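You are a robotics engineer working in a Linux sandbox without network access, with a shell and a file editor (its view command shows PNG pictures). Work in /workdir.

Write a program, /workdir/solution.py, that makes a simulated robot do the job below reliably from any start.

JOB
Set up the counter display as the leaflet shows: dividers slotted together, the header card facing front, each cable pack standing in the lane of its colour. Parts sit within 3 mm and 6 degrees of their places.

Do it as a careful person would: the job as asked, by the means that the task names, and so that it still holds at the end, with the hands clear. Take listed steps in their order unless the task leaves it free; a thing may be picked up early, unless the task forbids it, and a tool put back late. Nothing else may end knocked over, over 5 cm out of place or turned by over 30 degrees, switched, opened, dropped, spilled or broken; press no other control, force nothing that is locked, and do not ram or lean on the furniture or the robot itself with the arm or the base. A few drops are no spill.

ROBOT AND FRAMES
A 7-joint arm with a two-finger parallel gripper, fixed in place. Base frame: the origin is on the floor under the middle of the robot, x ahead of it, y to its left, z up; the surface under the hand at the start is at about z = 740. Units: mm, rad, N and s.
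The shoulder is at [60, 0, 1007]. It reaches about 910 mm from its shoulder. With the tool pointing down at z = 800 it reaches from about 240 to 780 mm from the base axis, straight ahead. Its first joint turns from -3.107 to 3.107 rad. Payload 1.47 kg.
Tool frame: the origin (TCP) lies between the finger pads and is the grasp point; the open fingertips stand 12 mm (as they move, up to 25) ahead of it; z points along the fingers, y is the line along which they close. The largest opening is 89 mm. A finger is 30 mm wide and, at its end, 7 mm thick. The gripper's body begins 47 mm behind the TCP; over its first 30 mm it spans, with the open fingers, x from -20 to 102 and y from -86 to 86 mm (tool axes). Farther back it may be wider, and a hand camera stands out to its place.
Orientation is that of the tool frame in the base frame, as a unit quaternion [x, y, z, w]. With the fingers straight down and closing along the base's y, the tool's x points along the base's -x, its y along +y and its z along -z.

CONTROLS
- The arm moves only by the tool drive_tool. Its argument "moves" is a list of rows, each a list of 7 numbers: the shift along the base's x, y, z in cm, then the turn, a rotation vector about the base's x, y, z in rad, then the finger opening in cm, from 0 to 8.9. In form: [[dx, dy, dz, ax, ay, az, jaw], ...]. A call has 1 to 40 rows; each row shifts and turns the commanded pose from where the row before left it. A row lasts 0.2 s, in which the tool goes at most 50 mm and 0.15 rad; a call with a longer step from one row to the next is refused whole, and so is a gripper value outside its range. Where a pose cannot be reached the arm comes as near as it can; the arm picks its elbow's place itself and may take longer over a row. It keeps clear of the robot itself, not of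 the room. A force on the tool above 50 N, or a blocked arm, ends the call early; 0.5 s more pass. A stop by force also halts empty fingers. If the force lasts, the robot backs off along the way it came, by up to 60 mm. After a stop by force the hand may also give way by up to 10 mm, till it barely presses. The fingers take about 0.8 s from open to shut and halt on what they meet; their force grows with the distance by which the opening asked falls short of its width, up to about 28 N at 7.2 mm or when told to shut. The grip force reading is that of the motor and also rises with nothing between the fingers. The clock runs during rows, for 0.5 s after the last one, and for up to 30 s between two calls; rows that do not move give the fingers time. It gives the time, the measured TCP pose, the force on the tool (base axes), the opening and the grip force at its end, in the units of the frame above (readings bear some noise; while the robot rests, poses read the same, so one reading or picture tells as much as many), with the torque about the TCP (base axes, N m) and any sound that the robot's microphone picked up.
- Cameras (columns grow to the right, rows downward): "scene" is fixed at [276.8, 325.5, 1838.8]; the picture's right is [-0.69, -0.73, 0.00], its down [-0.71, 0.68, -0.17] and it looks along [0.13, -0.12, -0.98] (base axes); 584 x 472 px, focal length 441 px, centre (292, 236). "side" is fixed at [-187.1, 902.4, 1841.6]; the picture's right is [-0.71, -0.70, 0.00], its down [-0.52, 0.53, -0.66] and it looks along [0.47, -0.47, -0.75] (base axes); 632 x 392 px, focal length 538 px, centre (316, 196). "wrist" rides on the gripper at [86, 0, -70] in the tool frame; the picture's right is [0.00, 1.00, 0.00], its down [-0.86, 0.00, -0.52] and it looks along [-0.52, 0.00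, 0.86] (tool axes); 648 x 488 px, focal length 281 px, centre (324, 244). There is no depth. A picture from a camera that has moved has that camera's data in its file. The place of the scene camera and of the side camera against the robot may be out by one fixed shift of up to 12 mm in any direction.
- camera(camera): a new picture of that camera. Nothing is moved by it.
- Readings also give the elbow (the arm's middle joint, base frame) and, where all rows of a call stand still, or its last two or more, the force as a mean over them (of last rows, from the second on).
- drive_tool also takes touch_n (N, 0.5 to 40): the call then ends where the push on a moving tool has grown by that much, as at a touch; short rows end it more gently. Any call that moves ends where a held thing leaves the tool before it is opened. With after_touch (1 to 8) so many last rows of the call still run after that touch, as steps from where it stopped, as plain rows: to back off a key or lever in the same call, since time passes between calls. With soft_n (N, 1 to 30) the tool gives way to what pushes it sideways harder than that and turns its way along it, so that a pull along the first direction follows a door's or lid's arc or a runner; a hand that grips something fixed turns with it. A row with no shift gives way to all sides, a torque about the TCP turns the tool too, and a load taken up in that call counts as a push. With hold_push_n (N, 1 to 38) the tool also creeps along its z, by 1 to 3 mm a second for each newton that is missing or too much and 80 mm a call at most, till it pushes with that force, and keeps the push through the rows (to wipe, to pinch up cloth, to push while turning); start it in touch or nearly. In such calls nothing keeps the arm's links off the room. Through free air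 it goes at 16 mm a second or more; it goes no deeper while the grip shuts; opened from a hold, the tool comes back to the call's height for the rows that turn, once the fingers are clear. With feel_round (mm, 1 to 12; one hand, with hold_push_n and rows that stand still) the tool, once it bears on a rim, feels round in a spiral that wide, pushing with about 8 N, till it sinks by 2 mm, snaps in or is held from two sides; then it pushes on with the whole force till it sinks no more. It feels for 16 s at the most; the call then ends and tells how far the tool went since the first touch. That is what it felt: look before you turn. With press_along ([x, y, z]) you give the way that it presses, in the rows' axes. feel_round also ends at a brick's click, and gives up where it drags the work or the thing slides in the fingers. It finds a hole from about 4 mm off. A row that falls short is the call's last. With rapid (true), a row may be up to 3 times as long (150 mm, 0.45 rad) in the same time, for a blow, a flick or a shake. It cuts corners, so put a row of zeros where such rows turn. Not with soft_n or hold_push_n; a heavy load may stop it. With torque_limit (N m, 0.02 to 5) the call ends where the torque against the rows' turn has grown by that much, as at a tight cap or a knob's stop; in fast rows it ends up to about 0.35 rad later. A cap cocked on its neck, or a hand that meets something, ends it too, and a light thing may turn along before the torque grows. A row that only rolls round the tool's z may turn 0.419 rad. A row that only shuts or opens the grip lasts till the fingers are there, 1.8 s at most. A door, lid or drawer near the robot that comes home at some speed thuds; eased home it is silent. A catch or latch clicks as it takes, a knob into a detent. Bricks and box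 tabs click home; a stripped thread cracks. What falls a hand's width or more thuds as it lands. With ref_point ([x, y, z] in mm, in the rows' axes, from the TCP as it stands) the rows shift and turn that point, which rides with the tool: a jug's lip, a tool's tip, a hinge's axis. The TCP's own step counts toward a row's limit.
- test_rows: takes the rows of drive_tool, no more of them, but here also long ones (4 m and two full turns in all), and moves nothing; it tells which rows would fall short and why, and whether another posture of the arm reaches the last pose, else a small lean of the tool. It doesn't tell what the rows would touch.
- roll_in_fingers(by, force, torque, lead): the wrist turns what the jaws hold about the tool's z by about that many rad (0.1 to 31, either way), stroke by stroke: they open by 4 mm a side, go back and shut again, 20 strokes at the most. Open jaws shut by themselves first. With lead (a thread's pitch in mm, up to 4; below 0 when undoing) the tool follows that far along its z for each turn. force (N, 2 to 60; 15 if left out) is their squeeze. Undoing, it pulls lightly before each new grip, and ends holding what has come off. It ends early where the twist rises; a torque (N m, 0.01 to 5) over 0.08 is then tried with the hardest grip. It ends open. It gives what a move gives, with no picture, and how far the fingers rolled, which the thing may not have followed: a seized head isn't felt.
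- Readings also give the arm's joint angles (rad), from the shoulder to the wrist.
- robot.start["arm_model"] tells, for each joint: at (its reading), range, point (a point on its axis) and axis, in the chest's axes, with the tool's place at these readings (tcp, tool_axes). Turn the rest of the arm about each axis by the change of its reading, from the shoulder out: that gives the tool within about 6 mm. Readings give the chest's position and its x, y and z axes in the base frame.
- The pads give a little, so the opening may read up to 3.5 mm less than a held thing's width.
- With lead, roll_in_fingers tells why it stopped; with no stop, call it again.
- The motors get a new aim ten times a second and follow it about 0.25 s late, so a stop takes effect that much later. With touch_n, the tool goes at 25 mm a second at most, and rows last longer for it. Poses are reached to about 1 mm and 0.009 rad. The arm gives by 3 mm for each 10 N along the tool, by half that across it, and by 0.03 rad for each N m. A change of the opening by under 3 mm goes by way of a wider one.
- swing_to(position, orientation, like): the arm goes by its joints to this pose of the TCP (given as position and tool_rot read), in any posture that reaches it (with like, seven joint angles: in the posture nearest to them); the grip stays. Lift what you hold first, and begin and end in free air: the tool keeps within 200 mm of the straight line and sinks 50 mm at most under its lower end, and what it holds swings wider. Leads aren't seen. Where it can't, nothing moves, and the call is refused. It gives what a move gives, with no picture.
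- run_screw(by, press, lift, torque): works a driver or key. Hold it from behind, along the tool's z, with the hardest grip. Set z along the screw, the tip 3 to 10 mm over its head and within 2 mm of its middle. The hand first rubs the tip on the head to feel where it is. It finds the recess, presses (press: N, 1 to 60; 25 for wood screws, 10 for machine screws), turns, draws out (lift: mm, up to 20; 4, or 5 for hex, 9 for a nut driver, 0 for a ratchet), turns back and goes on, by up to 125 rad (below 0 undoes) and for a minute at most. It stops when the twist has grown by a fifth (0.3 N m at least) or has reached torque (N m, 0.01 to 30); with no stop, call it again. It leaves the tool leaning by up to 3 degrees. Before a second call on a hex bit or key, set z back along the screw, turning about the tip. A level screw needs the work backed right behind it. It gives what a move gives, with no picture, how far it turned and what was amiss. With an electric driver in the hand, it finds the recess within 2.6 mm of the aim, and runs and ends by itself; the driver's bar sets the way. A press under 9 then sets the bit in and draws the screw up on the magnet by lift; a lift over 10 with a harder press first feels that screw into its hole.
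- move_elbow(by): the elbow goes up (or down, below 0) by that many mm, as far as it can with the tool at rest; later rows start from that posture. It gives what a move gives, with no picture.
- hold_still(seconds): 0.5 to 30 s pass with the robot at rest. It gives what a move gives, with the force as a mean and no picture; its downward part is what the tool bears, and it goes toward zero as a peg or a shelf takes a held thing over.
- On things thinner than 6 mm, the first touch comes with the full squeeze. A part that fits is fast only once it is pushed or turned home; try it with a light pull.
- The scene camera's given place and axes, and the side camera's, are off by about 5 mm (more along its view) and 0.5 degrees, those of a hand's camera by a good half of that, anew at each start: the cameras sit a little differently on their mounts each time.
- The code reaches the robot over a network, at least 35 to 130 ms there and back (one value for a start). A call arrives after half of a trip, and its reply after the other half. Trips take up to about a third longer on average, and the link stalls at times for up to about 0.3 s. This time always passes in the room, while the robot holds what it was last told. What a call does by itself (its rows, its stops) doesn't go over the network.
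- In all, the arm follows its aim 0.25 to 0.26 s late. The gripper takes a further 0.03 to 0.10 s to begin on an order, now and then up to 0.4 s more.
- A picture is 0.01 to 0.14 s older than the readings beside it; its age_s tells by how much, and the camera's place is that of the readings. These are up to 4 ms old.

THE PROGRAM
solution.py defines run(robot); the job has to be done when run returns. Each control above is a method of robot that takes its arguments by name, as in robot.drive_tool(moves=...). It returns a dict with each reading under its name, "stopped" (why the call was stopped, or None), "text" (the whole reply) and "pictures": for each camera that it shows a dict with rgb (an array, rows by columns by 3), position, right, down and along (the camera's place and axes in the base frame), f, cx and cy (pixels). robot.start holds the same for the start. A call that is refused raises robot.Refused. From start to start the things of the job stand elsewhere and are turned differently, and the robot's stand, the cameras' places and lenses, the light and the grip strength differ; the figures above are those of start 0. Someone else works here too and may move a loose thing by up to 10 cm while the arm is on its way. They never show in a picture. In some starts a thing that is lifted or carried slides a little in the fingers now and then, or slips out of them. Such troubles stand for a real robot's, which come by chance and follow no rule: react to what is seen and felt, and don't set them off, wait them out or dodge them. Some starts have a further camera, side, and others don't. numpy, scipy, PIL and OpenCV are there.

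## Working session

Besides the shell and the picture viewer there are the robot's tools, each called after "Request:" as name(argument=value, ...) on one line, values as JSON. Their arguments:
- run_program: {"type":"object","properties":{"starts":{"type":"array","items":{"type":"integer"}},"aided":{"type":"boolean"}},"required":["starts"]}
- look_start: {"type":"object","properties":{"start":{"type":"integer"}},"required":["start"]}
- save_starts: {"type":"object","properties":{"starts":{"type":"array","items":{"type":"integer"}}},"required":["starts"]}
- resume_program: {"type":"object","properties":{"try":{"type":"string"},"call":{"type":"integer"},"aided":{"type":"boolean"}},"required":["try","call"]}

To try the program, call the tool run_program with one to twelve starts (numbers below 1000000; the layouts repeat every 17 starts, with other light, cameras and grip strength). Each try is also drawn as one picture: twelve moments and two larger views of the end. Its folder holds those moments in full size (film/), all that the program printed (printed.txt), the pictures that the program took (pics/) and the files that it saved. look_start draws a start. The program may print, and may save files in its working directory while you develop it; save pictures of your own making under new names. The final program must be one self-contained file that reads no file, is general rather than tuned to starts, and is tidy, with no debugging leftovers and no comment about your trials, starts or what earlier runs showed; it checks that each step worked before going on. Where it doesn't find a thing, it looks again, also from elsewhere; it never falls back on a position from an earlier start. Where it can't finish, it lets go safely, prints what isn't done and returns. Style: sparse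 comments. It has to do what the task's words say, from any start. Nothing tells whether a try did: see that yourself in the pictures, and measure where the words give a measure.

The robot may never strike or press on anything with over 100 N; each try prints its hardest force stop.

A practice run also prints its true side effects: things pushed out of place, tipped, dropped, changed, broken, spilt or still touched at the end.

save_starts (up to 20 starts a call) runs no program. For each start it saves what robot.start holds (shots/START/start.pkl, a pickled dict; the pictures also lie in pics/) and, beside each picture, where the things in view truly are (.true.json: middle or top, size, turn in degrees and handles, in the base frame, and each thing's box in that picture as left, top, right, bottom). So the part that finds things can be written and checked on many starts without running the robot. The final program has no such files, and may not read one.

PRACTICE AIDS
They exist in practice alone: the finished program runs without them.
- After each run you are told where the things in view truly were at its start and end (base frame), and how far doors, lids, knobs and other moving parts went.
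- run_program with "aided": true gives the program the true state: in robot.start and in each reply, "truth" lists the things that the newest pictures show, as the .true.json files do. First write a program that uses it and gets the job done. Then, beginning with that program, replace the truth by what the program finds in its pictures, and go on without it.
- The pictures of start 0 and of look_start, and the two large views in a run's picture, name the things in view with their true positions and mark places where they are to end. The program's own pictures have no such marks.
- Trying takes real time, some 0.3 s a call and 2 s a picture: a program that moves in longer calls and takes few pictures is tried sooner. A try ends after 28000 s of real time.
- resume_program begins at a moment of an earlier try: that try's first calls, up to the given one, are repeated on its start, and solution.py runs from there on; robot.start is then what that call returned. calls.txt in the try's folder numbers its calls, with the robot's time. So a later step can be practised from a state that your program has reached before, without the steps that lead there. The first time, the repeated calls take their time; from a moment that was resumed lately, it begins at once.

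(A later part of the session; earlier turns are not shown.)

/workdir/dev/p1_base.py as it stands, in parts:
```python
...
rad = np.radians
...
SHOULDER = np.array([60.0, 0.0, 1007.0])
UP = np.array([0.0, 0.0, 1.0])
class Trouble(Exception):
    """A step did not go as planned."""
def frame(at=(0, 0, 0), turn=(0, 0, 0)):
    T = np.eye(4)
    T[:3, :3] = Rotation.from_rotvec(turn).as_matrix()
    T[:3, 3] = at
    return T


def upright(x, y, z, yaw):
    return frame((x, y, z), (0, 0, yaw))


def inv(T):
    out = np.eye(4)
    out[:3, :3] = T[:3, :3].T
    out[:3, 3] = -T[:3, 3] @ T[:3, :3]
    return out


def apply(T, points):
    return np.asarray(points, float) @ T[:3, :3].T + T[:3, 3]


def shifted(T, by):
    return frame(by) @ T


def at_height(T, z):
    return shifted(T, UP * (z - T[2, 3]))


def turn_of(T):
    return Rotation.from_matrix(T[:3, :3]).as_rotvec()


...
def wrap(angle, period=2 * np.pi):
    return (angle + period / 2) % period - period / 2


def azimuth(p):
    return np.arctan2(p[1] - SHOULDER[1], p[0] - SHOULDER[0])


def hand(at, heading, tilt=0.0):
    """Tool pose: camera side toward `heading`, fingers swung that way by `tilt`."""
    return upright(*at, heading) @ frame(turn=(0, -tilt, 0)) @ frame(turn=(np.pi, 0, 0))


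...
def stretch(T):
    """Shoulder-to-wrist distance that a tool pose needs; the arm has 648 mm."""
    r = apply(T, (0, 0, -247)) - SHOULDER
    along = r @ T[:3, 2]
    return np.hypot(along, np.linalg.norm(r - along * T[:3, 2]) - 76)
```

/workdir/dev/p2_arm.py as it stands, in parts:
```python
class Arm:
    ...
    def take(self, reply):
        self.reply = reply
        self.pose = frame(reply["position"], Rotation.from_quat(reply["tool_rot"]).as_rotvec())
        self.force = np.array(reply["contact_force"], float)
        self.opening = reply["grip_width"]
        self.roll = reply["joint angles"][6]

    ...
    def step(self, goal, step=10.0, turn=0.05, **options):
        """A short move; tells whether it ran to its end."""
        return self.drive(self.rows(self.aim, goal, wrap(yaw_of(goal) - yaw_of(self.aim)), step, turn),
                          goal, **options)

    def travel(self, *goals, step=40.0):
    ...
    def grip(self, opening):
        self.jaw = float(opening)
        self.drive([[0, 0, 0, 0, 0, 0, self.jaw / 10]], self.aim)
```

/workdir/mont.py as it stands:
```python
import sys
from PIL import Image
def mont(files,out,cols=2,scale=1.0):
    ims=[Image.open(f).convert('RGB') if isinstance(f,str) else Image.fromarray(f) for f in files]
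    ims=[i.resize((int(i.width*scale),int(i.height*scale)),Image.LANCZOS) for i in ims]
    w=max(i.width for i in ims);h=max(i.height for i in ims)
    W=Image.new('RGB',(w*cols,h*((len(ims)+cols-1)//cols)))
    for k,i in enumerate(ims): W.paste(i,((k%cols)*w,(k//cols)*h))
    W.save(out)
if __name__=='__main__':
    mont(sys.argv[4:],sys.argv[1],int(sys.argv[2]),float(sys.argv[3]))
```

View /workdir/runs/009_start19/film.png

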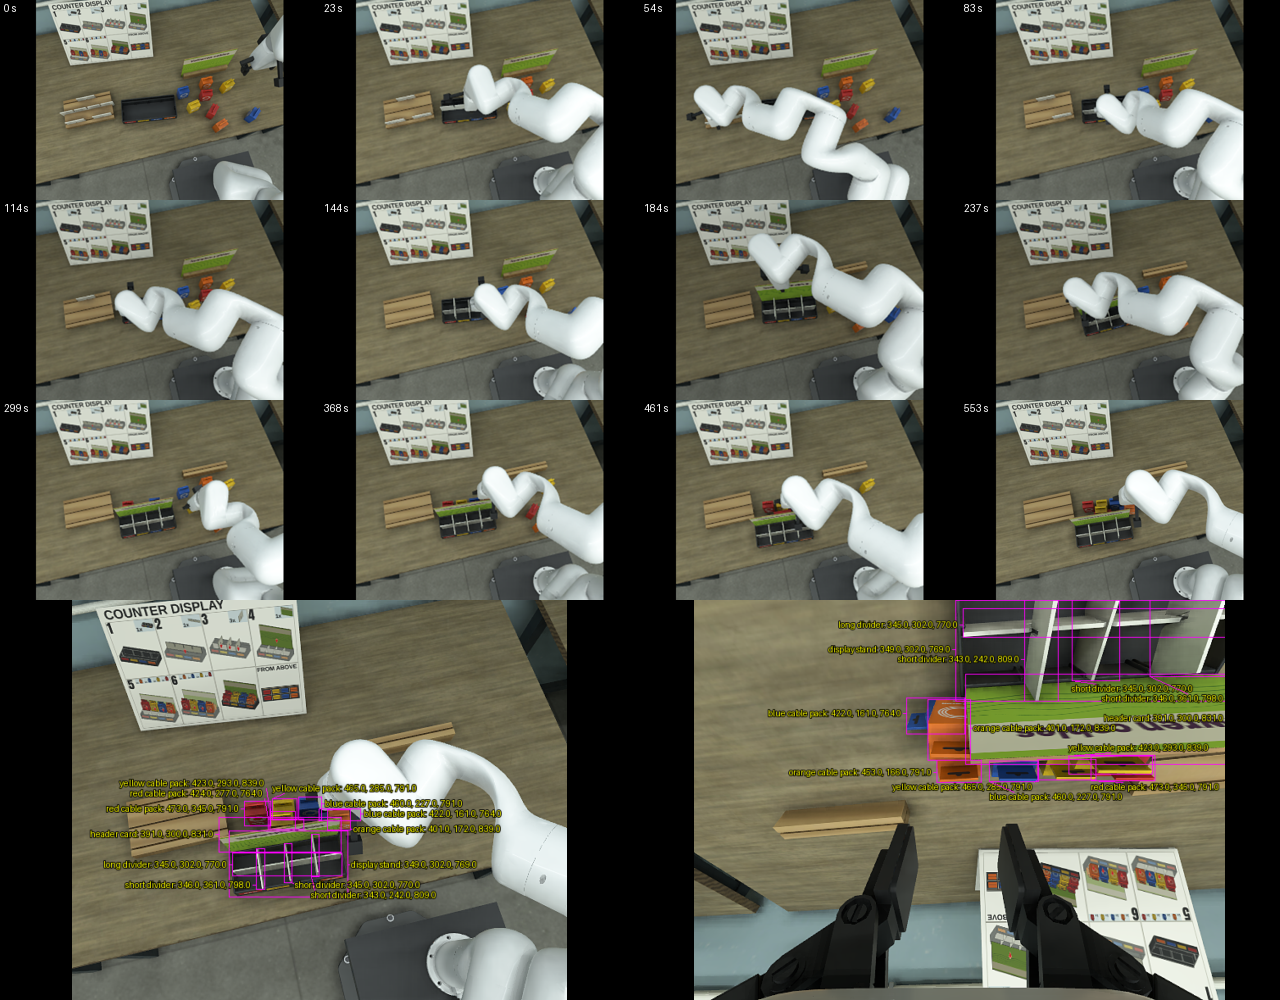

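```bash
cd /workdir; sed -n 76,135p runs/009_start19/printed.txt | cut -c1-130; python - <<'E'
import pickle,numpy as np
log,T=pickle.load(open('/workdir/runs/009_start19/log.pkl','rb'))
prev=None
for i,l in enumerate(log):
    s=[(t['centre'],t['yaw']) for t in l['truth'] if t['name']=='display stand']
    if s and s!=prev: print(i,l['tag'],s); prev=s
E
```

```text
    done tool [-31.3  -1.  210.5] stand [ 0.6 44.4 91. ] -97.0 0 [744.0, 919.0]
red cable pack 262 430
    pre tool [15.9  0.9 97.7] stand [267.6  35.9  51. ] -97.0 0 [740.0, 842.0]
    grip 46.9 23.1 [-0.1 -0.4  0.6]
    grip tool [ 2.8  0.2 39.7] stand [266.6  35.8  51. ] -97.0 0 [740.0, 842.0]
    lift tool [ 3.5  0.1 39.6] stand [267.6  35.9  82. ] -97.0 0 [770.0, 873.0]
    F [ 0.6 -0.3  1. ]
    high tool [ 2.6 -0.  39.9] stand [-90.   19.2 181. ] -97.0 0 [870.0, 973.0]
    hover tool [ 3.5  0.3 39.7] stand [-90.9  18.1 116. ] -97.0 0 [805.0, 907.0]
    d1 STOP [-0.9  1.6 44.5] F [1.  2.2 0.8] M [-0.09  0.06  0.  ] 
    stop tool [ 2.8 -0.2 39.8] stand [-91.1  20.   99. ] -97.0 0 [788.0, 890.0]
    d1b STOP [-0.6  0.7 44.6] F [-1.2 -0.6  1.3] M [-0.11  0.04 -0.06] 
    stop tool [ 3.  -0.2 39.8] stand [-91.   19.1  99. ] -97.0 0 [788.0, 891.0]
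    d3 STOP [-1.   0.8 44.1] F [ 0.9 -0.1  1.3] M [-0.15  0.12 -0.02] 
    down tool [ 3.1  0.2 39.3] stand [-92.   18.9  99. ] -97.0 1 [787.0, 890.0]
    open tool [14.1 -1.2 86.6] stand [-89.9  18.2  51. ] -97.0 0 [740.0, 842.0]
    done tool [ 29.1   2.6 164.8] stand [-89.9  18.2  51. ] -97.0 0 [740.0, 842.0]
blue cable pack 234 344
    pre tool [15.2 -2.9 99.9] stand [458.4 -81.7  51. ] -51.0 0 [740.0, 842.0]
    grip 47.2 23.3 [1.2 0.  1. ]
    grip tool [ 3.1  0.2 40.6] stand [457.4 -81.9  51. ] -51.0 0 [740.0, 842.0]
    lift tool [ 3.3 -0.6 40.3] stand [459.4 -81.6  81. ] -51.0 0 [770.0, 872.0]
    F [ 0.5 -0.4  0. ]
    high tool [ 3.4  0.3 41.1] stand [ 29.2  16.7 178. ] -97.0 0 [867.0, 970.0]
    hover tool [ 3.3 -0.1 40.6] stand [ 29.9  18.8 115. ] -97.0 0 [804.0, 907.0]
    d1 STOP [-0.7  1.1 44. ] F [ 0.7 -0.3  2.6] M [-0.09  0.08  0.01] 
    stop tool [ 4.   0.2 40.1] stand [28.9 18.7 98. ] -97.0 0 [787.0, 889.0]
    d1b STOP [-0.5  1.3 43.8] F [-0.2 -0.8 -0.5] M [-0.06  0.11 -0.02] 
    stop tool [ 3.2  0.3 40. ] stand [28.8 19.7 98. ] -97.0 0 [786.0, 889.0]
    d3 STOP [-0.8  0.9 43.5] F [ 0.1 -0.3  0.7] M [-0.09  0.1   0.01] 
    down tool [ 3.8 -0.2 40.6] stand [28.9 18.7 97. ] -97.0 0 [786.0, 888.0]
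    open tool [13.   0.8 86.2] stand [28.8 19.7 51. ] -97.0 0 [740.0, 842.0]
    done tool [ 27.2   4.2 164.6] stand [28.8 19.7 51. ] -97.0 0 [740.0, 842.0]
yellow cable pack 231 388
    pre tool [ 1.820e+01 -1.000e-01  1.174e+02] stand [202.1 -13.5  51. ] -79.0 0 [740.0, 842.0]
    grip 39.1 27.3 [ 0.4  0.9 -0.3]
    grip tool [ 7.3 -0.1 58.9] stand [202.1 -13.5  51. ] -79.0 1 [740.0, 842.0]
    lift tool [ 7.3  0.3 58.6] stand [202.3 -14.5  81. ] -79.0 1 [770.0, 872.0]
    F [-0.1  0.5 -0.5]
    high tool [ 6.9 -0.2 58.8] stand [-30.5  18.4 180. ] -97.0 1 [869.0, 971.0]
    hover tool [ 6.8  0.7 59.1] stand [-30.5  18.4 117. ] -97.0 0 [806.0, 908.0]
    d1 ok [-0.2  0.6 34.2] F [ 0.3  0.6 -0.3] M [ 0.01 -0.02 -0.03] 
    d2 STOP [ 0.3  0.8 25. ] F [0.7 0.4 0.6] M [-0.01  0.01 -0.03] 
    stop tool [ 7.5  0.6 58.7] stand [-30.5  18.4  80. ] -97.0 1 [769.0, 871.0]
    d3 STOP [-0.   1.1 24.9] F [0.4 0.3 2. ] M [-0.13  0.07  0.02] 
    down tool [ 7.   0.3 58.7] stand [-30.6  19.4  80. ] -97.0 1 [769.0, 871.0]
    open tool [13.5 -0.5 86.9] stand [-29.4  17.6  51. ] -97.0 0 [740.0, 842.0]
    done tool [3.530e+01 1.000e-01 1.862e+02] stand [-29.4  17.6  51. ] -97.0 0 [740.0, 842.0]
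orange cable pack 323 311
    pre tool [ 18.4   1.9 117.1] stand [278.4  95.6  51. ] -89.0 0 [740.0, 842.0]
    grip 39.1 27.8 [0.1 0.3 1.1]
    grip tool [ 7.1 -0.7 58.9] stand [278.4  95.6  51. ] -89.0 0 [740.0, 842.0]
    lift tool [ 7.  -0.5 58.1] stand [279.4  95.8  82. ] -89.0 0 [770.0, 873.0]
    F [ 0.6 -0.7 -0.9]
    high tool [ 6.8 -0.2 58.6] stand [ 90.5  18.2 181. ] -97.0 0 [870.0, 972.0]
    hover tool [ 7.7 -0.5 58.2] stand [ 91.6  17.3 118. ] -97.0 0 [806.0, 909.0]
    d1 ok [ 0.9 -0.4 34.3] F [-0.4 -0.9 -1.7] M [-0.01 -0.    0.01] 
    d2 STOP [ 0.7 -0.6 23. ] F [0.2 0.4 2.4] M [-0.04  0.02  0.02] 
    stop tool [ 6.9  0.  58.8] stand [90.6 17.2 78. ] -96.0 0 [767.0, 869.0]
    d3 STOP [-0.2 -0.9 22.8] F [ 1.8 -0.6  0. ] M [-0.07  0.09  0.  ] 
0 pre [([444.0, 258.0, 769.0], -97.0)]
5 down [([443.0, 257.0, 769.0], -97.0)]
14 down [([444.0, 257.0, 769.0], -97.0)]
50 high [([413.0, 264.0, 769.0], -91.0)]
51 hover [([405.0, 265.0, 769.0], -88.0)]
53 stop [([404.0, 264.0, 769.0], -88.0)]
55 open [([403.0, 264.0, 769.0], -88.0)]
60 high [([396.0, 278.0, 769.0], -89.0)]
61 hover [([390.0, 278.0, 769.0], -92.0)]
62 stop [([389.0, 278.0, 769.0], -92.0)]
70 high [([386.0, 278.0, 769.0], -93.0)]
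83 open [([386.0, 279.0, 769.0], -93.0)]
88 high [([369.0, 301.0, 769.0], -93.0)]
89 hover [([361.0, 302.0, 769.0], -91.0)]
90 stop [([357.0, 303.0, 769.0], -90.0)]
91 stop [([357.0, 302.0, 769.0], -90.0)]
93 open [([357.0, 302.0, 769.0], -91.0)]
94 done [([356.0, 302.0, 769.0], -91.0)]
99 hover [([351.0, 302.0, 769.0], -93.0)]
102 down [([349.0, 302.0, 769.0], -94.0)]
```

```bash
cd /workdir
python - <<'E'
import pickle,numpy as np
from mont import mont
log,T=pickle.load(open('/workdir/runs/009_start19/log.pkl','rb'))
print([(i,l['tag']) for i,l in enumerate(log) if l['tag'] in('hover','pre')])
H=[l['pic']['rgb'] for l in log if l['tag']=='hover']
mont([log[3]['pic']['rgb'],H[0],H[1],H[2],H[3],H[4],H[5],H[7],[l['pic']['rgb'] for l in log if l['tag']=='pre'][7]],'/tmp/m.png',3,1)
E
```

```text
[(0, 'pre'), (4, 'hover'), (8, 'pre'), (12, 'hover'), (17, 'pre'), (21, 'hover'), (27, 'pre'), (31, 'hover'), (37, 'pre'), (41, 'hover'), (47, 'pre'), (51, 'hover'), (57, 'pre'), (61, 'hover'), (67, 'pre'), (71, 'hover'), (76, 'pre'), (80, 'hover'), (85, 'pre'), (89, 'hover'), (95, 'pre'), (99, 'hover'), (105, 'pre'), (109, 'hover'), (115, 'pre'), (119, 'hover')]
```

View /tmp/m.png

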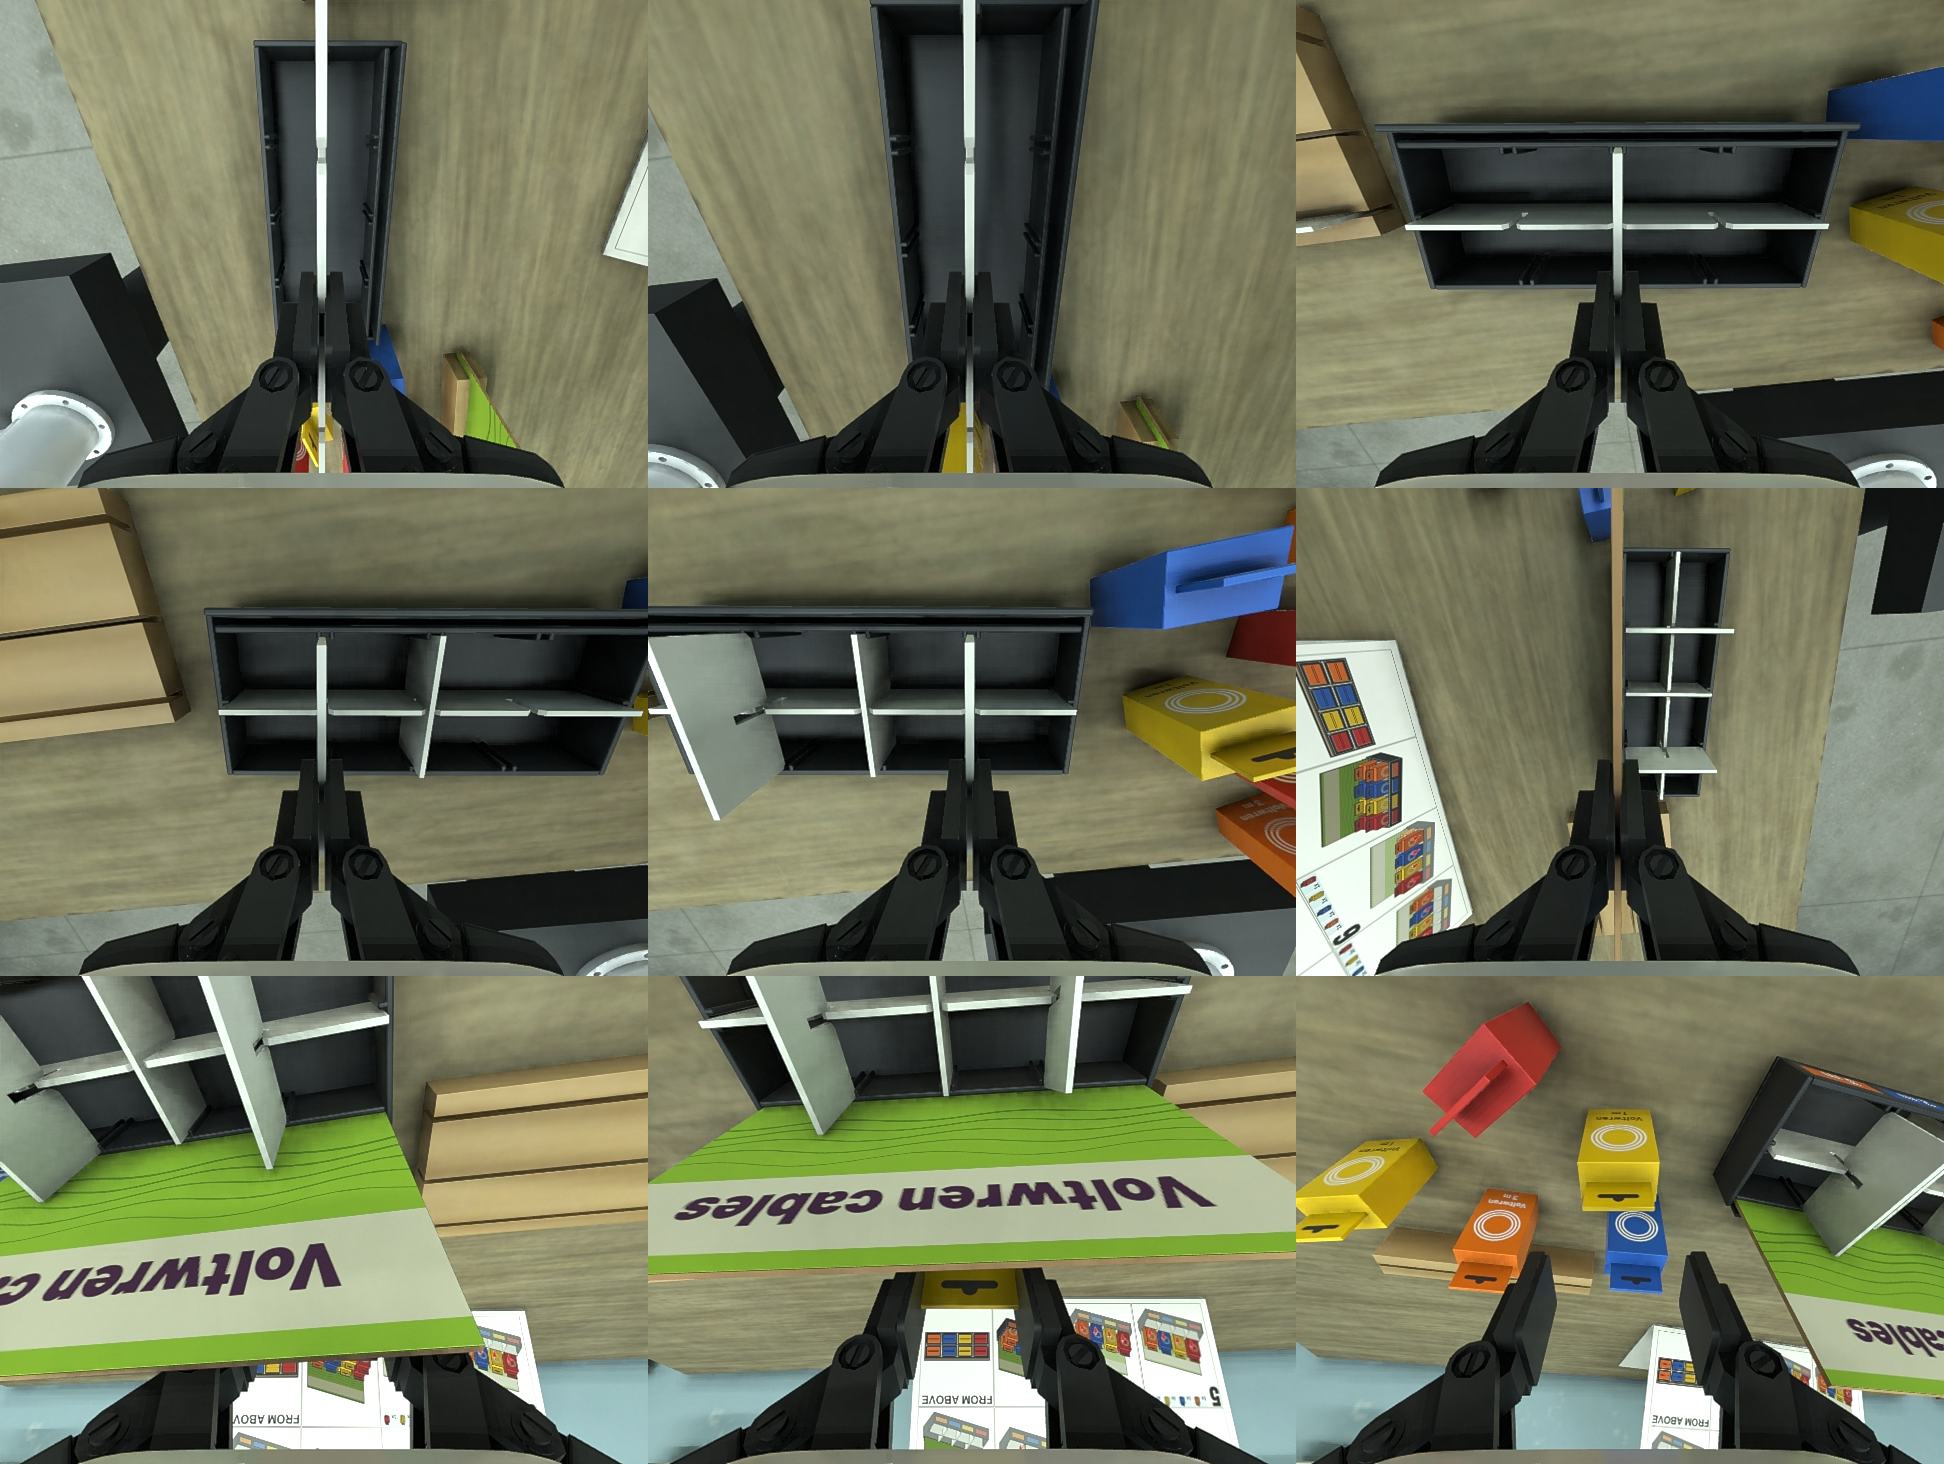

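```bash
cd /workdir; cat > dev/e7.py <<'E'
import pickle
def run(robot):
    a = Arm(robot); log = []; T = {}; ev = []
    for t in robot.start['truth']: T.setdefault(t['name'], []).append(t)
    def P(t): return upright(*t['centre'][:2], t['foot_top_z'][0], rad(t['yaw']))
    st = {'S': P(T['display stand'][0])}
    def say(*x): ev.append(' '.join(map(str, x)))
    def pic(tag, name=None):
        r = robot.camera(camera='wrist')
        log.append(dict(tag=tag, name=name, pic=r['pictures']['wrist'], opening=a.opening, pose=a.pose, truth=r.get('truth'), clock=a.reply['clock']))
        for t in r['truth']:
            if t['name'] == 'display stand': st['S'] = P(t)
            if t['name'] in T:
                k = min(T[t['name']], key=lambda o: np.linalg.norm(np.subtract(o['centre'], t['centre']))); 
                d = np.linalg.norm(np.subtract(k['centre'], t['centre']))
                if t['name'] != name:
                    if d > 8: say('MOVED', tag, name, t['name'], k['centre'], t['centre'], t['yaw'], t['tilt'])
                    k.update(t)
        c = [t for t in r['truth'] if t['name'] == name]
        return min(c, key=lambda t: np.linalg.norm(t['centre'] - a.pose[:3, 3])) if c else None
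    def heading(G): return np.arctan2(G[0, 1], -G[1, 1])
    def reset(G):
        az = azimuth(G[:3, 3]); r = np.clip(np.hypot(*(G[:2, 3] - SHOULDER[:2])), 300, 450); h = heading(G)
        Q = hand((60 + r * np.cos(az), r * np.sin(az), 1050), h)
        if a.aim[2, 3] < 1000:
            az0 = azimuth(a.aim[:3, 3]); r0 = np.clip(np.hypot(*(a.aim[:2, 3] - SHOULDER[:2])), 300, 450)
            a.travel(hand((60 + r0 * np.cos(az0), r0 * np.sin(az0), 1050), heading(a.aim)))
        a.take(robot.swing_to(position=list(map(float, Q[:3, 3])), orientation=list(map(float, Rotation.from_matrix(Q[:3, :3]).as_quat())), like=[float(az), -.1, 0, 1.9, 0, 1.4, float(wrap(az - h))])); a.aim = Q
    def trim(G, n=2):
        for i in range(n):
            d = G[:3, 3] - a.pose[:3, 3]; w = turn_of(G @ inv(a.pose))
            if np.linalg.norm(d) < .6 and np.linalg.norm(w) < .005: break
            N = frame(turn=w) @ a.aim; N[:3, 3] = a.aim[:3, 3] + d
            a.step(N)
    def carry(name, t, rel, grip, jaw, shut, out, clear):
        G0 = t['P'] @ grip
        reset(G0); a.jaw = jaw
        a.travel(shifted(G0, UP * 60)); n = pic('pre', name)
        if n is None or np.linalg.norm(np.subtract(n['centre'], t['centre'])) > 4:
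            say('MOVED target', name, t['centre'], n and (n['centre'], n['yaw'])); return
        a.step(G0, step=8, touch_n=8); a.grip(shut)
        ref = apply(inv(a.pose), t['centre']); w0 = a.opening; tl = t['tilt']
        def held(tag):
            nonlocal ref
            n = pic(tag, name)
            if n is None or abs(a.opening - w0) > 1.5: 
                say('LOST', name, tag, a.reply['clock'], a.opening, n and (n['centre'], n['tilt']), 'hand', a.pose[:3, 3].round(), a.reply.get('stopped')); return False
            now = apply(inv(a.pose), n['centre'])
            if np.linalg.norm((now - ref)[[0, 2]]) > 1.8 or n['tilt'] > 1:
                say('SLID', name, tag, a.reply['clock'], 'base', (a.pose[:3, :3] @ (now - ref)).round(1), 'tool', (now - ref).round(1), 'tilt', n['tilt'], n['foot_top_z'][1] - n['foot_top_z'][0]); ref = now
            return True
        G1 = st['S'] @ rel @ grip
        hi = G0[2, 3] + clear
        def via(G):
            Q = at_height(G, hi)
            while stretch(Q) > 640: Q = shifted(Q, -10 * np.array([np.cos(azimuth(G[:3, 3])), np.sin(azimuth(G[:3, 3])), 0]))
            return Q
        try:
            a.step(shifted(a.aim, UP * 30), step=10)
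            if not held('lift'): raise Trouble('lost')
            a.travel(via(G0), via(G1), step=30)
            if not held('high'): raise Trouble('lost')
            G1 = st['S'] @ rel @ grip
            H = shifted(G1, UP * 66); a.travel(H); trim(H)
            if not held('hover'): raise Trouble('lost')
            for k in range(3):
                h = a.pose[2, 3] - G1[2, 3]
                a.step(shifted(a.aim, -UP * (h + 2)), step=max(h / 38, 1), touch_n=5)
                h = a.pose[2, 3] - G1[2, 3]
                if h < 5 or 'pack' in name: break
                a.take(robot.drive_tool(moves=[[0, 0, 0, 0, 0, 0, a.jaw / 10]] * 2, hold_push_n=8, feel_round=3, press_along=[0, 0, -1])); a.aim = a.pose
                say('feel', name, round(h, 1), '->', (st['S'][:3, :3].T @ (a.pose[:3, 3] - G1[:3, 3])).round(1), a.reply['stopped'], [x for x in a.reply if x not in robot.start and x != 'truth'])
                st['txt'] = a.reply
                if a.pose[2, 3] - G1[2, 3] < 3: break
            a.grip(out)
            a.step(shifted(a.aim, UP * 40), step=10); a.travel(via(G1)); n = pic('done', name)
            if n:
                t.update(n); e = apply(inv(st['S'] @ rel), [*n['centre'][:2], n['foot_top_z'][0]])
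                if np.abs(e).max() > 2.5 or n['tilt'] > 1: say('OFF', name, e.round(1), n['tilt'])
        except Trouble as e:
            say('trouble', name, e); a.aim = a.pose
            try: a.travel(via(a.pose)); a.grip(60); n = pic('after', name)
            except Trouble: pass
    def plate(name, t, rel, H, along, depth, both=True):
        t['P'] = src = P(t)
        side = -1 if src[:3, 0] @ (src[:3, 3] - SHOULDER) < 0 else 1
        for tilt in rad([10, 20, 30, 40, 50]):
            e = along and -(4 + 15 * np.cos(tilt))
            g = upright(0, 0, 0, 0 if side > 0 else np.pi) @ hand((e, 0, H - depth + (15 * np.sin(tilt) - 3) * bool(along)), 0, tilt) @ frame((0, 0, -24.5))
            if stretch(shifted(src @ g, UP * 60)) < 643: break
        ds = [rel, rel @ upright(0, 0, 0, np.pi)] if both else [rel]
        rel = min(ds, key=lambda d: abs(wrap(azimuth(st['S'][:3, 3]) - heading(st['S'] @ d @ g))))
        carry(name, t, rel, g, 20, 0, 12, 125)
    try:
        a.travel(at_height(a.pose, 1050))
        plate('long divider', T['long divider'][0], frame((0, -3.85, 3.5)), 52, 0, 18)
        for t, x in zip(T['short divider'], (0, -60, 60)):
            plate('short divider', t, upright(x, -3.85, 3.5, np.pi / 2), 52, 1, 16)
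        plate('header card', T['header card'][0], frame((0, 44.0, 3.5)), 175, 0, 24, both=False)
        for row, y in enumerate((17.8, -25.5)):
            for c, x in (('red', -90.4), ('blue', 30), ('yellow', -30), ('orange', 90.4)):
                name = c + ' cable pack'; t = T[name][row]; src = P(t); rel = frame((x, y, 3.5))
                if src[:3, 1] @ (src[:3, 3] - SHOULDER) < 0: src = src @ upright(0, 0, 0, np.pi)
                t['P'] = src
                if c in ('red', 'blue'): carry(name, t, rel, hand((0, 0, 82 - 14), -np.pi / 2, rad(-12)) @ frame((0, 0, -23)), 62, 38, 54, 205)
                else: carry(name, t, rel, hand((0, 0, 82 + 5), -np.pi / 2, rad(-12)) @ frame((0, 0, -24)), 54, 28, 44, 205)
    except Exception as e: say('END', repr(e))
    if 'txt' in st: st['txt'] = {k: v for k, v in st['txt'].items() if k != 'truth'}
    pickle.dump((log, T), open('log.pkl', 'wb')); pickle.dump(st, open('st.pkl', 'wb'))
    open('ev.txt', 'w').write('\n'.join(ev) + '\n')
E
cat dev/p1_base.py dev/p2_arm.py dev/e7.py > solution.py
```

```text
(no output)
```

Request:
run_program(starts=[34,35,37,38,39,41], aided=true)

```text
start 34: the program ran to its end; ended at 529 s after 304 calls; force stops 0; side effects: none; picture: runs/010_start34/film.png
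truly, at the start (base frame, mm): display stand middle [491.0, 270.0, 769.0], turned -85.0 degrees; long divider middle [510.0, 580.0, 770.0], turned -90.0 degrees; short divider middle [460.0, 640.0, 770.0], turned -90.0 degrees; short divider middle [460.0, 520.0, 770.0], turned -90.0 degrees; short divider middle [560.0, 580.0, 770.0], turned -90.0 degrees; header card middle [579.0, 0.0, 831.0], turned -90.0 degrees; red cable pack middle [317.0, 21.0, 791.0], turned -164.0 degrees; red cable pack middle [353.0, -83.0, 791.0], turned -96.0 degrees; yellow cable pack middle [404.0, 91.0, 791.0], turned -85.0 degrees; yellow cable pack middle [511.0, -161.0, 791.0], turned -63.0 degrees; blue cable pack middle [429.0, -54.0, 791.0], turned -71.0 degrees; blue cable pack middle [330.0, 174.0, 791.0], turned -80.0 degrees; orange cable pack middle [511.0, 29.0, 791.0], turned -105.0 degrees; orange cable pack middle [283.0, 93.0, 791.0], turned -98.0 degrees
truly, at the end (base frame, mm): display stand middle [499.0, 273.0, 769.0], turned -82.0 degrees; long divider middle [498.0, 274.0, 790.0], turned -83.0 degrees; short divider middle [495.0, 271.0, 803.0], turned -173.0 degrees; short divider middle [387.0, 305.0, 741.0], turned -92.0 degrees; short divider middle [504.0, 213.0, 785.0], turned -172.0 degrees; header card middle [541.0, 280.0, 831.0], turned -82.0 degrees; red cable pack middle [508.0, 365.0, 795.0], turned -82.0 degrees; red cable pack middle [462.0, 358.0, 795.0], turned -82.0 degrees; yellow cable pack middle [513.0, 305.0, 795.0], turned -81.0 degrees; yellow cable pack middle [470.0, 299.0, 795.0], turned -81.0 degrees; blue cable pack middle [521.0, 245.0, 795.0], turned -78.0 degrees; blue cable pack middle [478.0, 240.0, 795.0], turned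 -82.0 degrees; orange cable pack middle [530.0, 187.0, 795.0], turned -82.0 degrees; orange cable pack middle [486.0, 180.0, 795.0], turned -82.0 degrees

start 35: the program ran to its end; ended at 465 s after 291 calls; force stops 0; side effects: none; picture: runs/010_start35/film.png
truly, at the start (base frame, mm): display stand middle [416.0, 180.0, 769.0], turned -112.0 degrees; long divider middle [510.0, 480.0, 770.0], turned -90.0 degrees; short divider middle [460.0, 540.0, 770.0], turned -90.0 degrees; short divider middle [460.0, 420.0, 770.0], turned -90.0 degrees; short divider middle [560.0, 480.0, 770.0], turned -90.0 degrees; header card middle [579.0, -100.0, 831.0], turned -90.0 degrees; red cable pack middle [499.0, -78.0, 791.0], turned -85.0 degrees; red cable pack middle [345.0, -192.0, 791.0], turned -87.0 degrees; yellow cable pack middle [384.0, -16.0, 791.0], turned -63.0 degrees; yellow cable pack middle [397.0, -254.0, 791.0], turned -93.0 degrees; blue cable pack middle [290.0, -105.0, 791.0], turned -98.0 degrees; blue cable pack middle [481.0, -2.0, 791.0], turned -75.0 degrees; orange cable pack middle [505.0, -146.0, 791.0], turned -130.0 degrees; orange cable pack middle [292.0, -34.0, 791.0], turned -96.0 degrees
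truly, at the end (base frame, mm): display stand middle [421.0, 181.0, 769.0], turned -111.0 degrees; long divider middle [418.0, 182.0, 770.0], turned -111.0 degrees; short divider middle [418.0, 182.0, 770.0], turned 159.0 degrees; short divider middle [439.0, 239.0, 770.0], turned 159.0 degrees; short divider middle [396.0, 127.0, 770.0], turned 159.0 degrees; header card middle [461.0, 166.0, 831.0], turned -111.0 degrees; red cable pack middle [468.0, 259.0, 795.0], turned -111.0 degrees; red cable pack middle [429.0, 276.0, 795.0], turned -111.0 degrees; yellow cable pack middle [450.0, 204.0, 795.0], turned -111.0 degrees; yellow cable pack middle [408.0, 218.0, 795.0], turned -111.0 degrees; blue cable pack middle [426.0, 147.0, 795.0], turned -111.0 degrees; blue cable pack middle [387.0, 161.0, 795.0], turned -111.0 degrees; orange cable pack middle [405.0, 91.0, 795.0], turned -111.0 degrees; orange cable pack middle [364.0, 106.0, 795.0], turned -111.0 degrees

start 37: the program ran to its end; ended at 405 s after 268 calls; force stops 0; side effects: none; picture: runs/010_start37/film.png
truly, at the start (base frame, mm): display stand middle [220.0, 467.0, 769.0], turned -47.0 degrees; long divider middle [57.0, 735.0, 770.0], turned -45.0 degrees; short divider middle [-21.0, 742.0, 770.0], turned -45.0 degrees; short divider middle [64.0, 658.0, 770.0], turned -45.0 degrees; short divider middle [92.0, 771.0, 770.0], turned -45.0 degrees; header card middle [515.0, 374.0, 831.0], turned -45.0 degrees; red cable pack middle [389.0, 274.0, 791.0], turned -42.0 degrees; red cable pack middle [317.0, 184.0, 791.0], turned -54.0 degrees; yellow cable pack middle [224.0, 290.0, 791.0], turned -50.0 degrees; yellow cable pack middle [458.0, 121.0,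 791.0], turned -47.0 degrees; blue cable pack middle [399.0, 67.0, 791.0], turned -27.0 degrees; blue cable pack middle [396.0, 401.0, 791.0], turned -56.0 degrees; orange cable pack middle [467.0, 255.0, 791.0], turned -58.0 degrees; orange cable pack middle [343.0, 235.0, 791.0], turned -56.0 degrees
truly, at the end (base frame, mm): display stand middle [211.0, 467.0, 769.0], turned -47.0 degrees; long divider middle [208.0, 464.0, 770.0], turned -47.0 degrees; short divider middle [208.0, 465.0, 770.0], turned -137.0 degrees; short divider middle [167.0, 509.0, 770.0], turned -137.0 degrees; short divider middle [248.0, 420.0, 770.0], turned -137.0 degrees; header card middle [243.0, 496.0, 831.0], turned -47.0 degrees; red cable pack middle [158.0, 542.0, 795.0], turned -47.0 degrees; red cable pack middle [318.0, 184.0, 791.0], turned -54.0 degrees; yellow cable pack middle [204.0, 501.0, 795.0], turned -47.0 degrees; yellow cable pack middle [401.0, 185.0, 764.0], turned 131.0 degrees; blue cable pack middle [245.0, 457.0, 795.0], turned -47.0 degrees; blue cable pack middle [213.0, 428.0, 795.0], turned -47.0 degrees; orange cable pack middle [287.0, 412.0, 795.0], turned -47.0 degrees; orange cable pack middle [339.0, 239.0, 791.0], turned -48.0 degrees

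start 38: the program ran to its end; ended at 477 s after 300 calls; force stops 0; side effects: none; picture: runs/010_start38/film.png
truly, at the start (base frame, mm): display stand middle [308.0, 522.0, 769.0], turned -151.0 degrees; long divider middle [127.0, 735.0, 770.0], turned -45.0 degrees; short divider middle [50.0, 742.0, 770.0], turned -45.0 degrees; short divider middle [134.0, 658.0, 770.0], turned -45.0 degrees; short divider middle [163.0, 771.0, 770.0], turned -45.0 degrees; header card middle [586.0, 374.0, 831.0], turned -45.0 degrees; red cable pack middle [425.0, 342.0, 791.0], turned 52.0 degrees; red cable pack middle [431.0, 168.0, 791.0], turned -47.0 degrees; yellow cable pack middle [369.0, 294.0, 791.0], turned -4.0 degrees; yellow cable pack middle [581.0, 162.0, 791.0], turned -12.0 degrees; blue cable pack middle [489.0, 80.0, 791.0], turned 103.0 degrees; blue cable pack middle [454.0, 432.0, 791.0], turned 170.0 degrees; orange cable pack middle [550.0, 287.0, 791.0], turned -57.0 degrees; orange cable pack middle [301.0, 231.0, 791.0], turned -41.0 degrees
truly, at the end (base frame, mm): display stand middle [302.0, 523.0, 769.0], turned -151.0 degrees; long divider middle [301.0, 526.0, 770.0], turned -151.0 degrees; short divider middle [301.0, 526.0, 770.0], turned -61.0 degrees; short divider middle [353.0, 556.0, 770.0], turned -61.0 degrees; short divider middle [248.0, 497.0, 770.0], turned -61.0 degrees; header card middle [324.0, 483.0, 831.0], turned -151.0 degrees; red cable pack middle [390.0, 550.0, 795.0], turned 29.0 degrees; red cable pack middle [368.0, 590.0, 795.0], turned -151.0 degrees; yellow cable pack middle [339.0, 521.0, 795.0], turned -151.0 degrees; yellow cable pack middle [317.0, 561.0, 795.0],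 turned -151.0 degrees; blue cable pack middle [286.0, 490.0, 795.0], turned 29.0 degrees; blue cable pack middle [263.0, 531.0, 795.0], turned 29.0 degrees; orange cable pack middle [233.0, 464.0, 795.0], turned -151.0 degrees; orange cable pack middle [210.0, 503.0, 795.0], turned -151.0 degrees

start 39: the program ran to its end; ended at 51 s after 27 calls; force stops 0; side effects: none; picture: runs/010_start39/film.png
truly, at the start (base frame, mm): display stand middle [343.0, 486.0, 769.0], turned 58.0 degrees; long divider middle [127.0, 735.0, 770.0], turned -45.0 degrees; short divider middle [50.0, 742.0, 770.0], turned -45.0 degrees; short divider middle [134.0, 658.0, 770.0], turned -45.0 degrees; short divider middle [163.0, 771.0, 770.0], turned -45.0 degrees; header card middle [586.0, 374.0, 831.0], turned -45.0 degrees; red cable pack middle [471.0, 298.0, 791.0], turned -25.0 degrees; red cable pack middle [389.0, 196.0, 791.0], turned -29.0 degrees; yellow cable pack middle [370.0, 310.0, 791.0], turned -71.0 degrees; yellow cable pack middle [611.0, 204.0, 791.0], turned -61.0 degrees; blue cable pack middle [548.0, 142.0, 791.0], turned 153.0 degrees; blue cable pack middle [431.0, 401.0, 791.0], turned -66.0 degrees; orange cable pack middle [561.0, 286.0, 791.0], turned -19.0 degrees; orange cable pack middle [262.0, 281.0, 791.0], turned -46.0 degrees
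truly, at the end (base frame, mm): display stand middle [344.0, 489.0, 769.0], turned 57.0 degrees; long divider middle [348.0, 486.0, 770.0], turned -123.0 degrees; short divider middle [50.0, 742.0, 770.0], turned -45.0 degrees; short divider middle [134.0, 658.0, 770.0], turned -45.0 degrees; short divider middle [163.0, 771.0, 770.0], turned -45.0 degrees; header card middle [586.0, 374.0, 831.0], turned -45.0 degrees; red cable pack middle [471.0, 298.0, 791.0], turned -25.0 degrees; red cable pack middle [389.0, 196.0, 791.0], turned -29.0 degrees; yellow cable pack middle [370.0, 310.0, 791.0], turned -71.0 degrees; yellow cable pack middle [611.0, 204.0, 791.0], turned -61.0 degrees; blue cable pack middle [548.0, 142.0, 791.0], turned 153.0 degrees; blue cable pack middle [431.0, 401.0, 791.0], turned -66.0 degrees; orange cable pack middle [561.0, 286.0, 791.0], turned -19.0 degrees; orange cable pack middle [262.0, 281.0, 791.0], turned -46.0 degrees

start 41: the program ran to its end; ended at 431 s after 296 calls; force stops 0; side effects: none; picture: runs/010_start41/film.png
truly, at the start (base frame, mm): display stand middle [452.0, 158.0, 769.0], turned -65.0 degrees; long divider middle [510.0, 430.0, 770.0], turned -90.0 degrees; short divider middle [460.0, 490.0, 770.0], turned -90.0 degrees; short divider middle [460.0, 370.0, 770.0], turned -90.0 degrees; short divider middle [560.0, 430.0, 770.0], turned -90.0 degrees; header card middle [579.0, -150.0, 831.0], turned -90.0 degrees; red cable pack middle [520.0, -164.0, 791.0], turned -105.0 degrees; red cable pack middle [318.0, -162.0, 791.0], turned -97.0 degrees; yellow cable pack middle [379.0, -75.0, 791.0], turned -11.0 degrees; yellow cable pack middle [530.0, -304.0, 791.0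], turned -76.0 degrees; blue cable pack middle [304.0, -289.0, 791.0], turned 36.0 degrees; blue cable pack middle [516.0, -67.0, 791.0], turned -80.0 degrees; orange cable pack middle [430.0, -197.0, 791.0], turned -39.0 degrees; orange cable pack middle [289.0, -80.0, 791.0], turned -85.0 degrees
truly, at the end (base frame, mm): display stand middle [456.0, 158.0, 769.0], turned -65.0 degrees; long divider middle [453.0, 157.0, 770.0], turned 115.0 degrees; short divider middle [453.0, 157.0, 770.0], turned -155.0 degrees; short divider middle [428.0, 211.0, 770.0], turned -155.0 degrees; short divider middle [478.0, 103.0, 770.0], turned -155.0 degrees; header card middle [496.0, 178.0, 831.0], turned -65.0 degrees; red cable pack middle [432.0, 248.0, 795.0], turned -65.0 degrees; red cable pack middle [394.0, 228.0, 795.0], turned -65.0 degrees; yellow cable pack middle [459.0, 192.0, 795.0], turned 115.0 degrees; yellow cable pack middle [418.0, 175.0, 795.0], turned -65.0 degrees; blue cable pack middle [485.0, 139.0, 795.0], turned 115.0 degrees; blue cable pack middle [445.0, 119.0, 795.0], turned -65.0 degrees; orange cable pack middle [513.0, 85.0, 795.0], turned -65.0 degrees; orange cable pack middle [470.0, 66.0, 795.0], turned -65.0 degrees
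```

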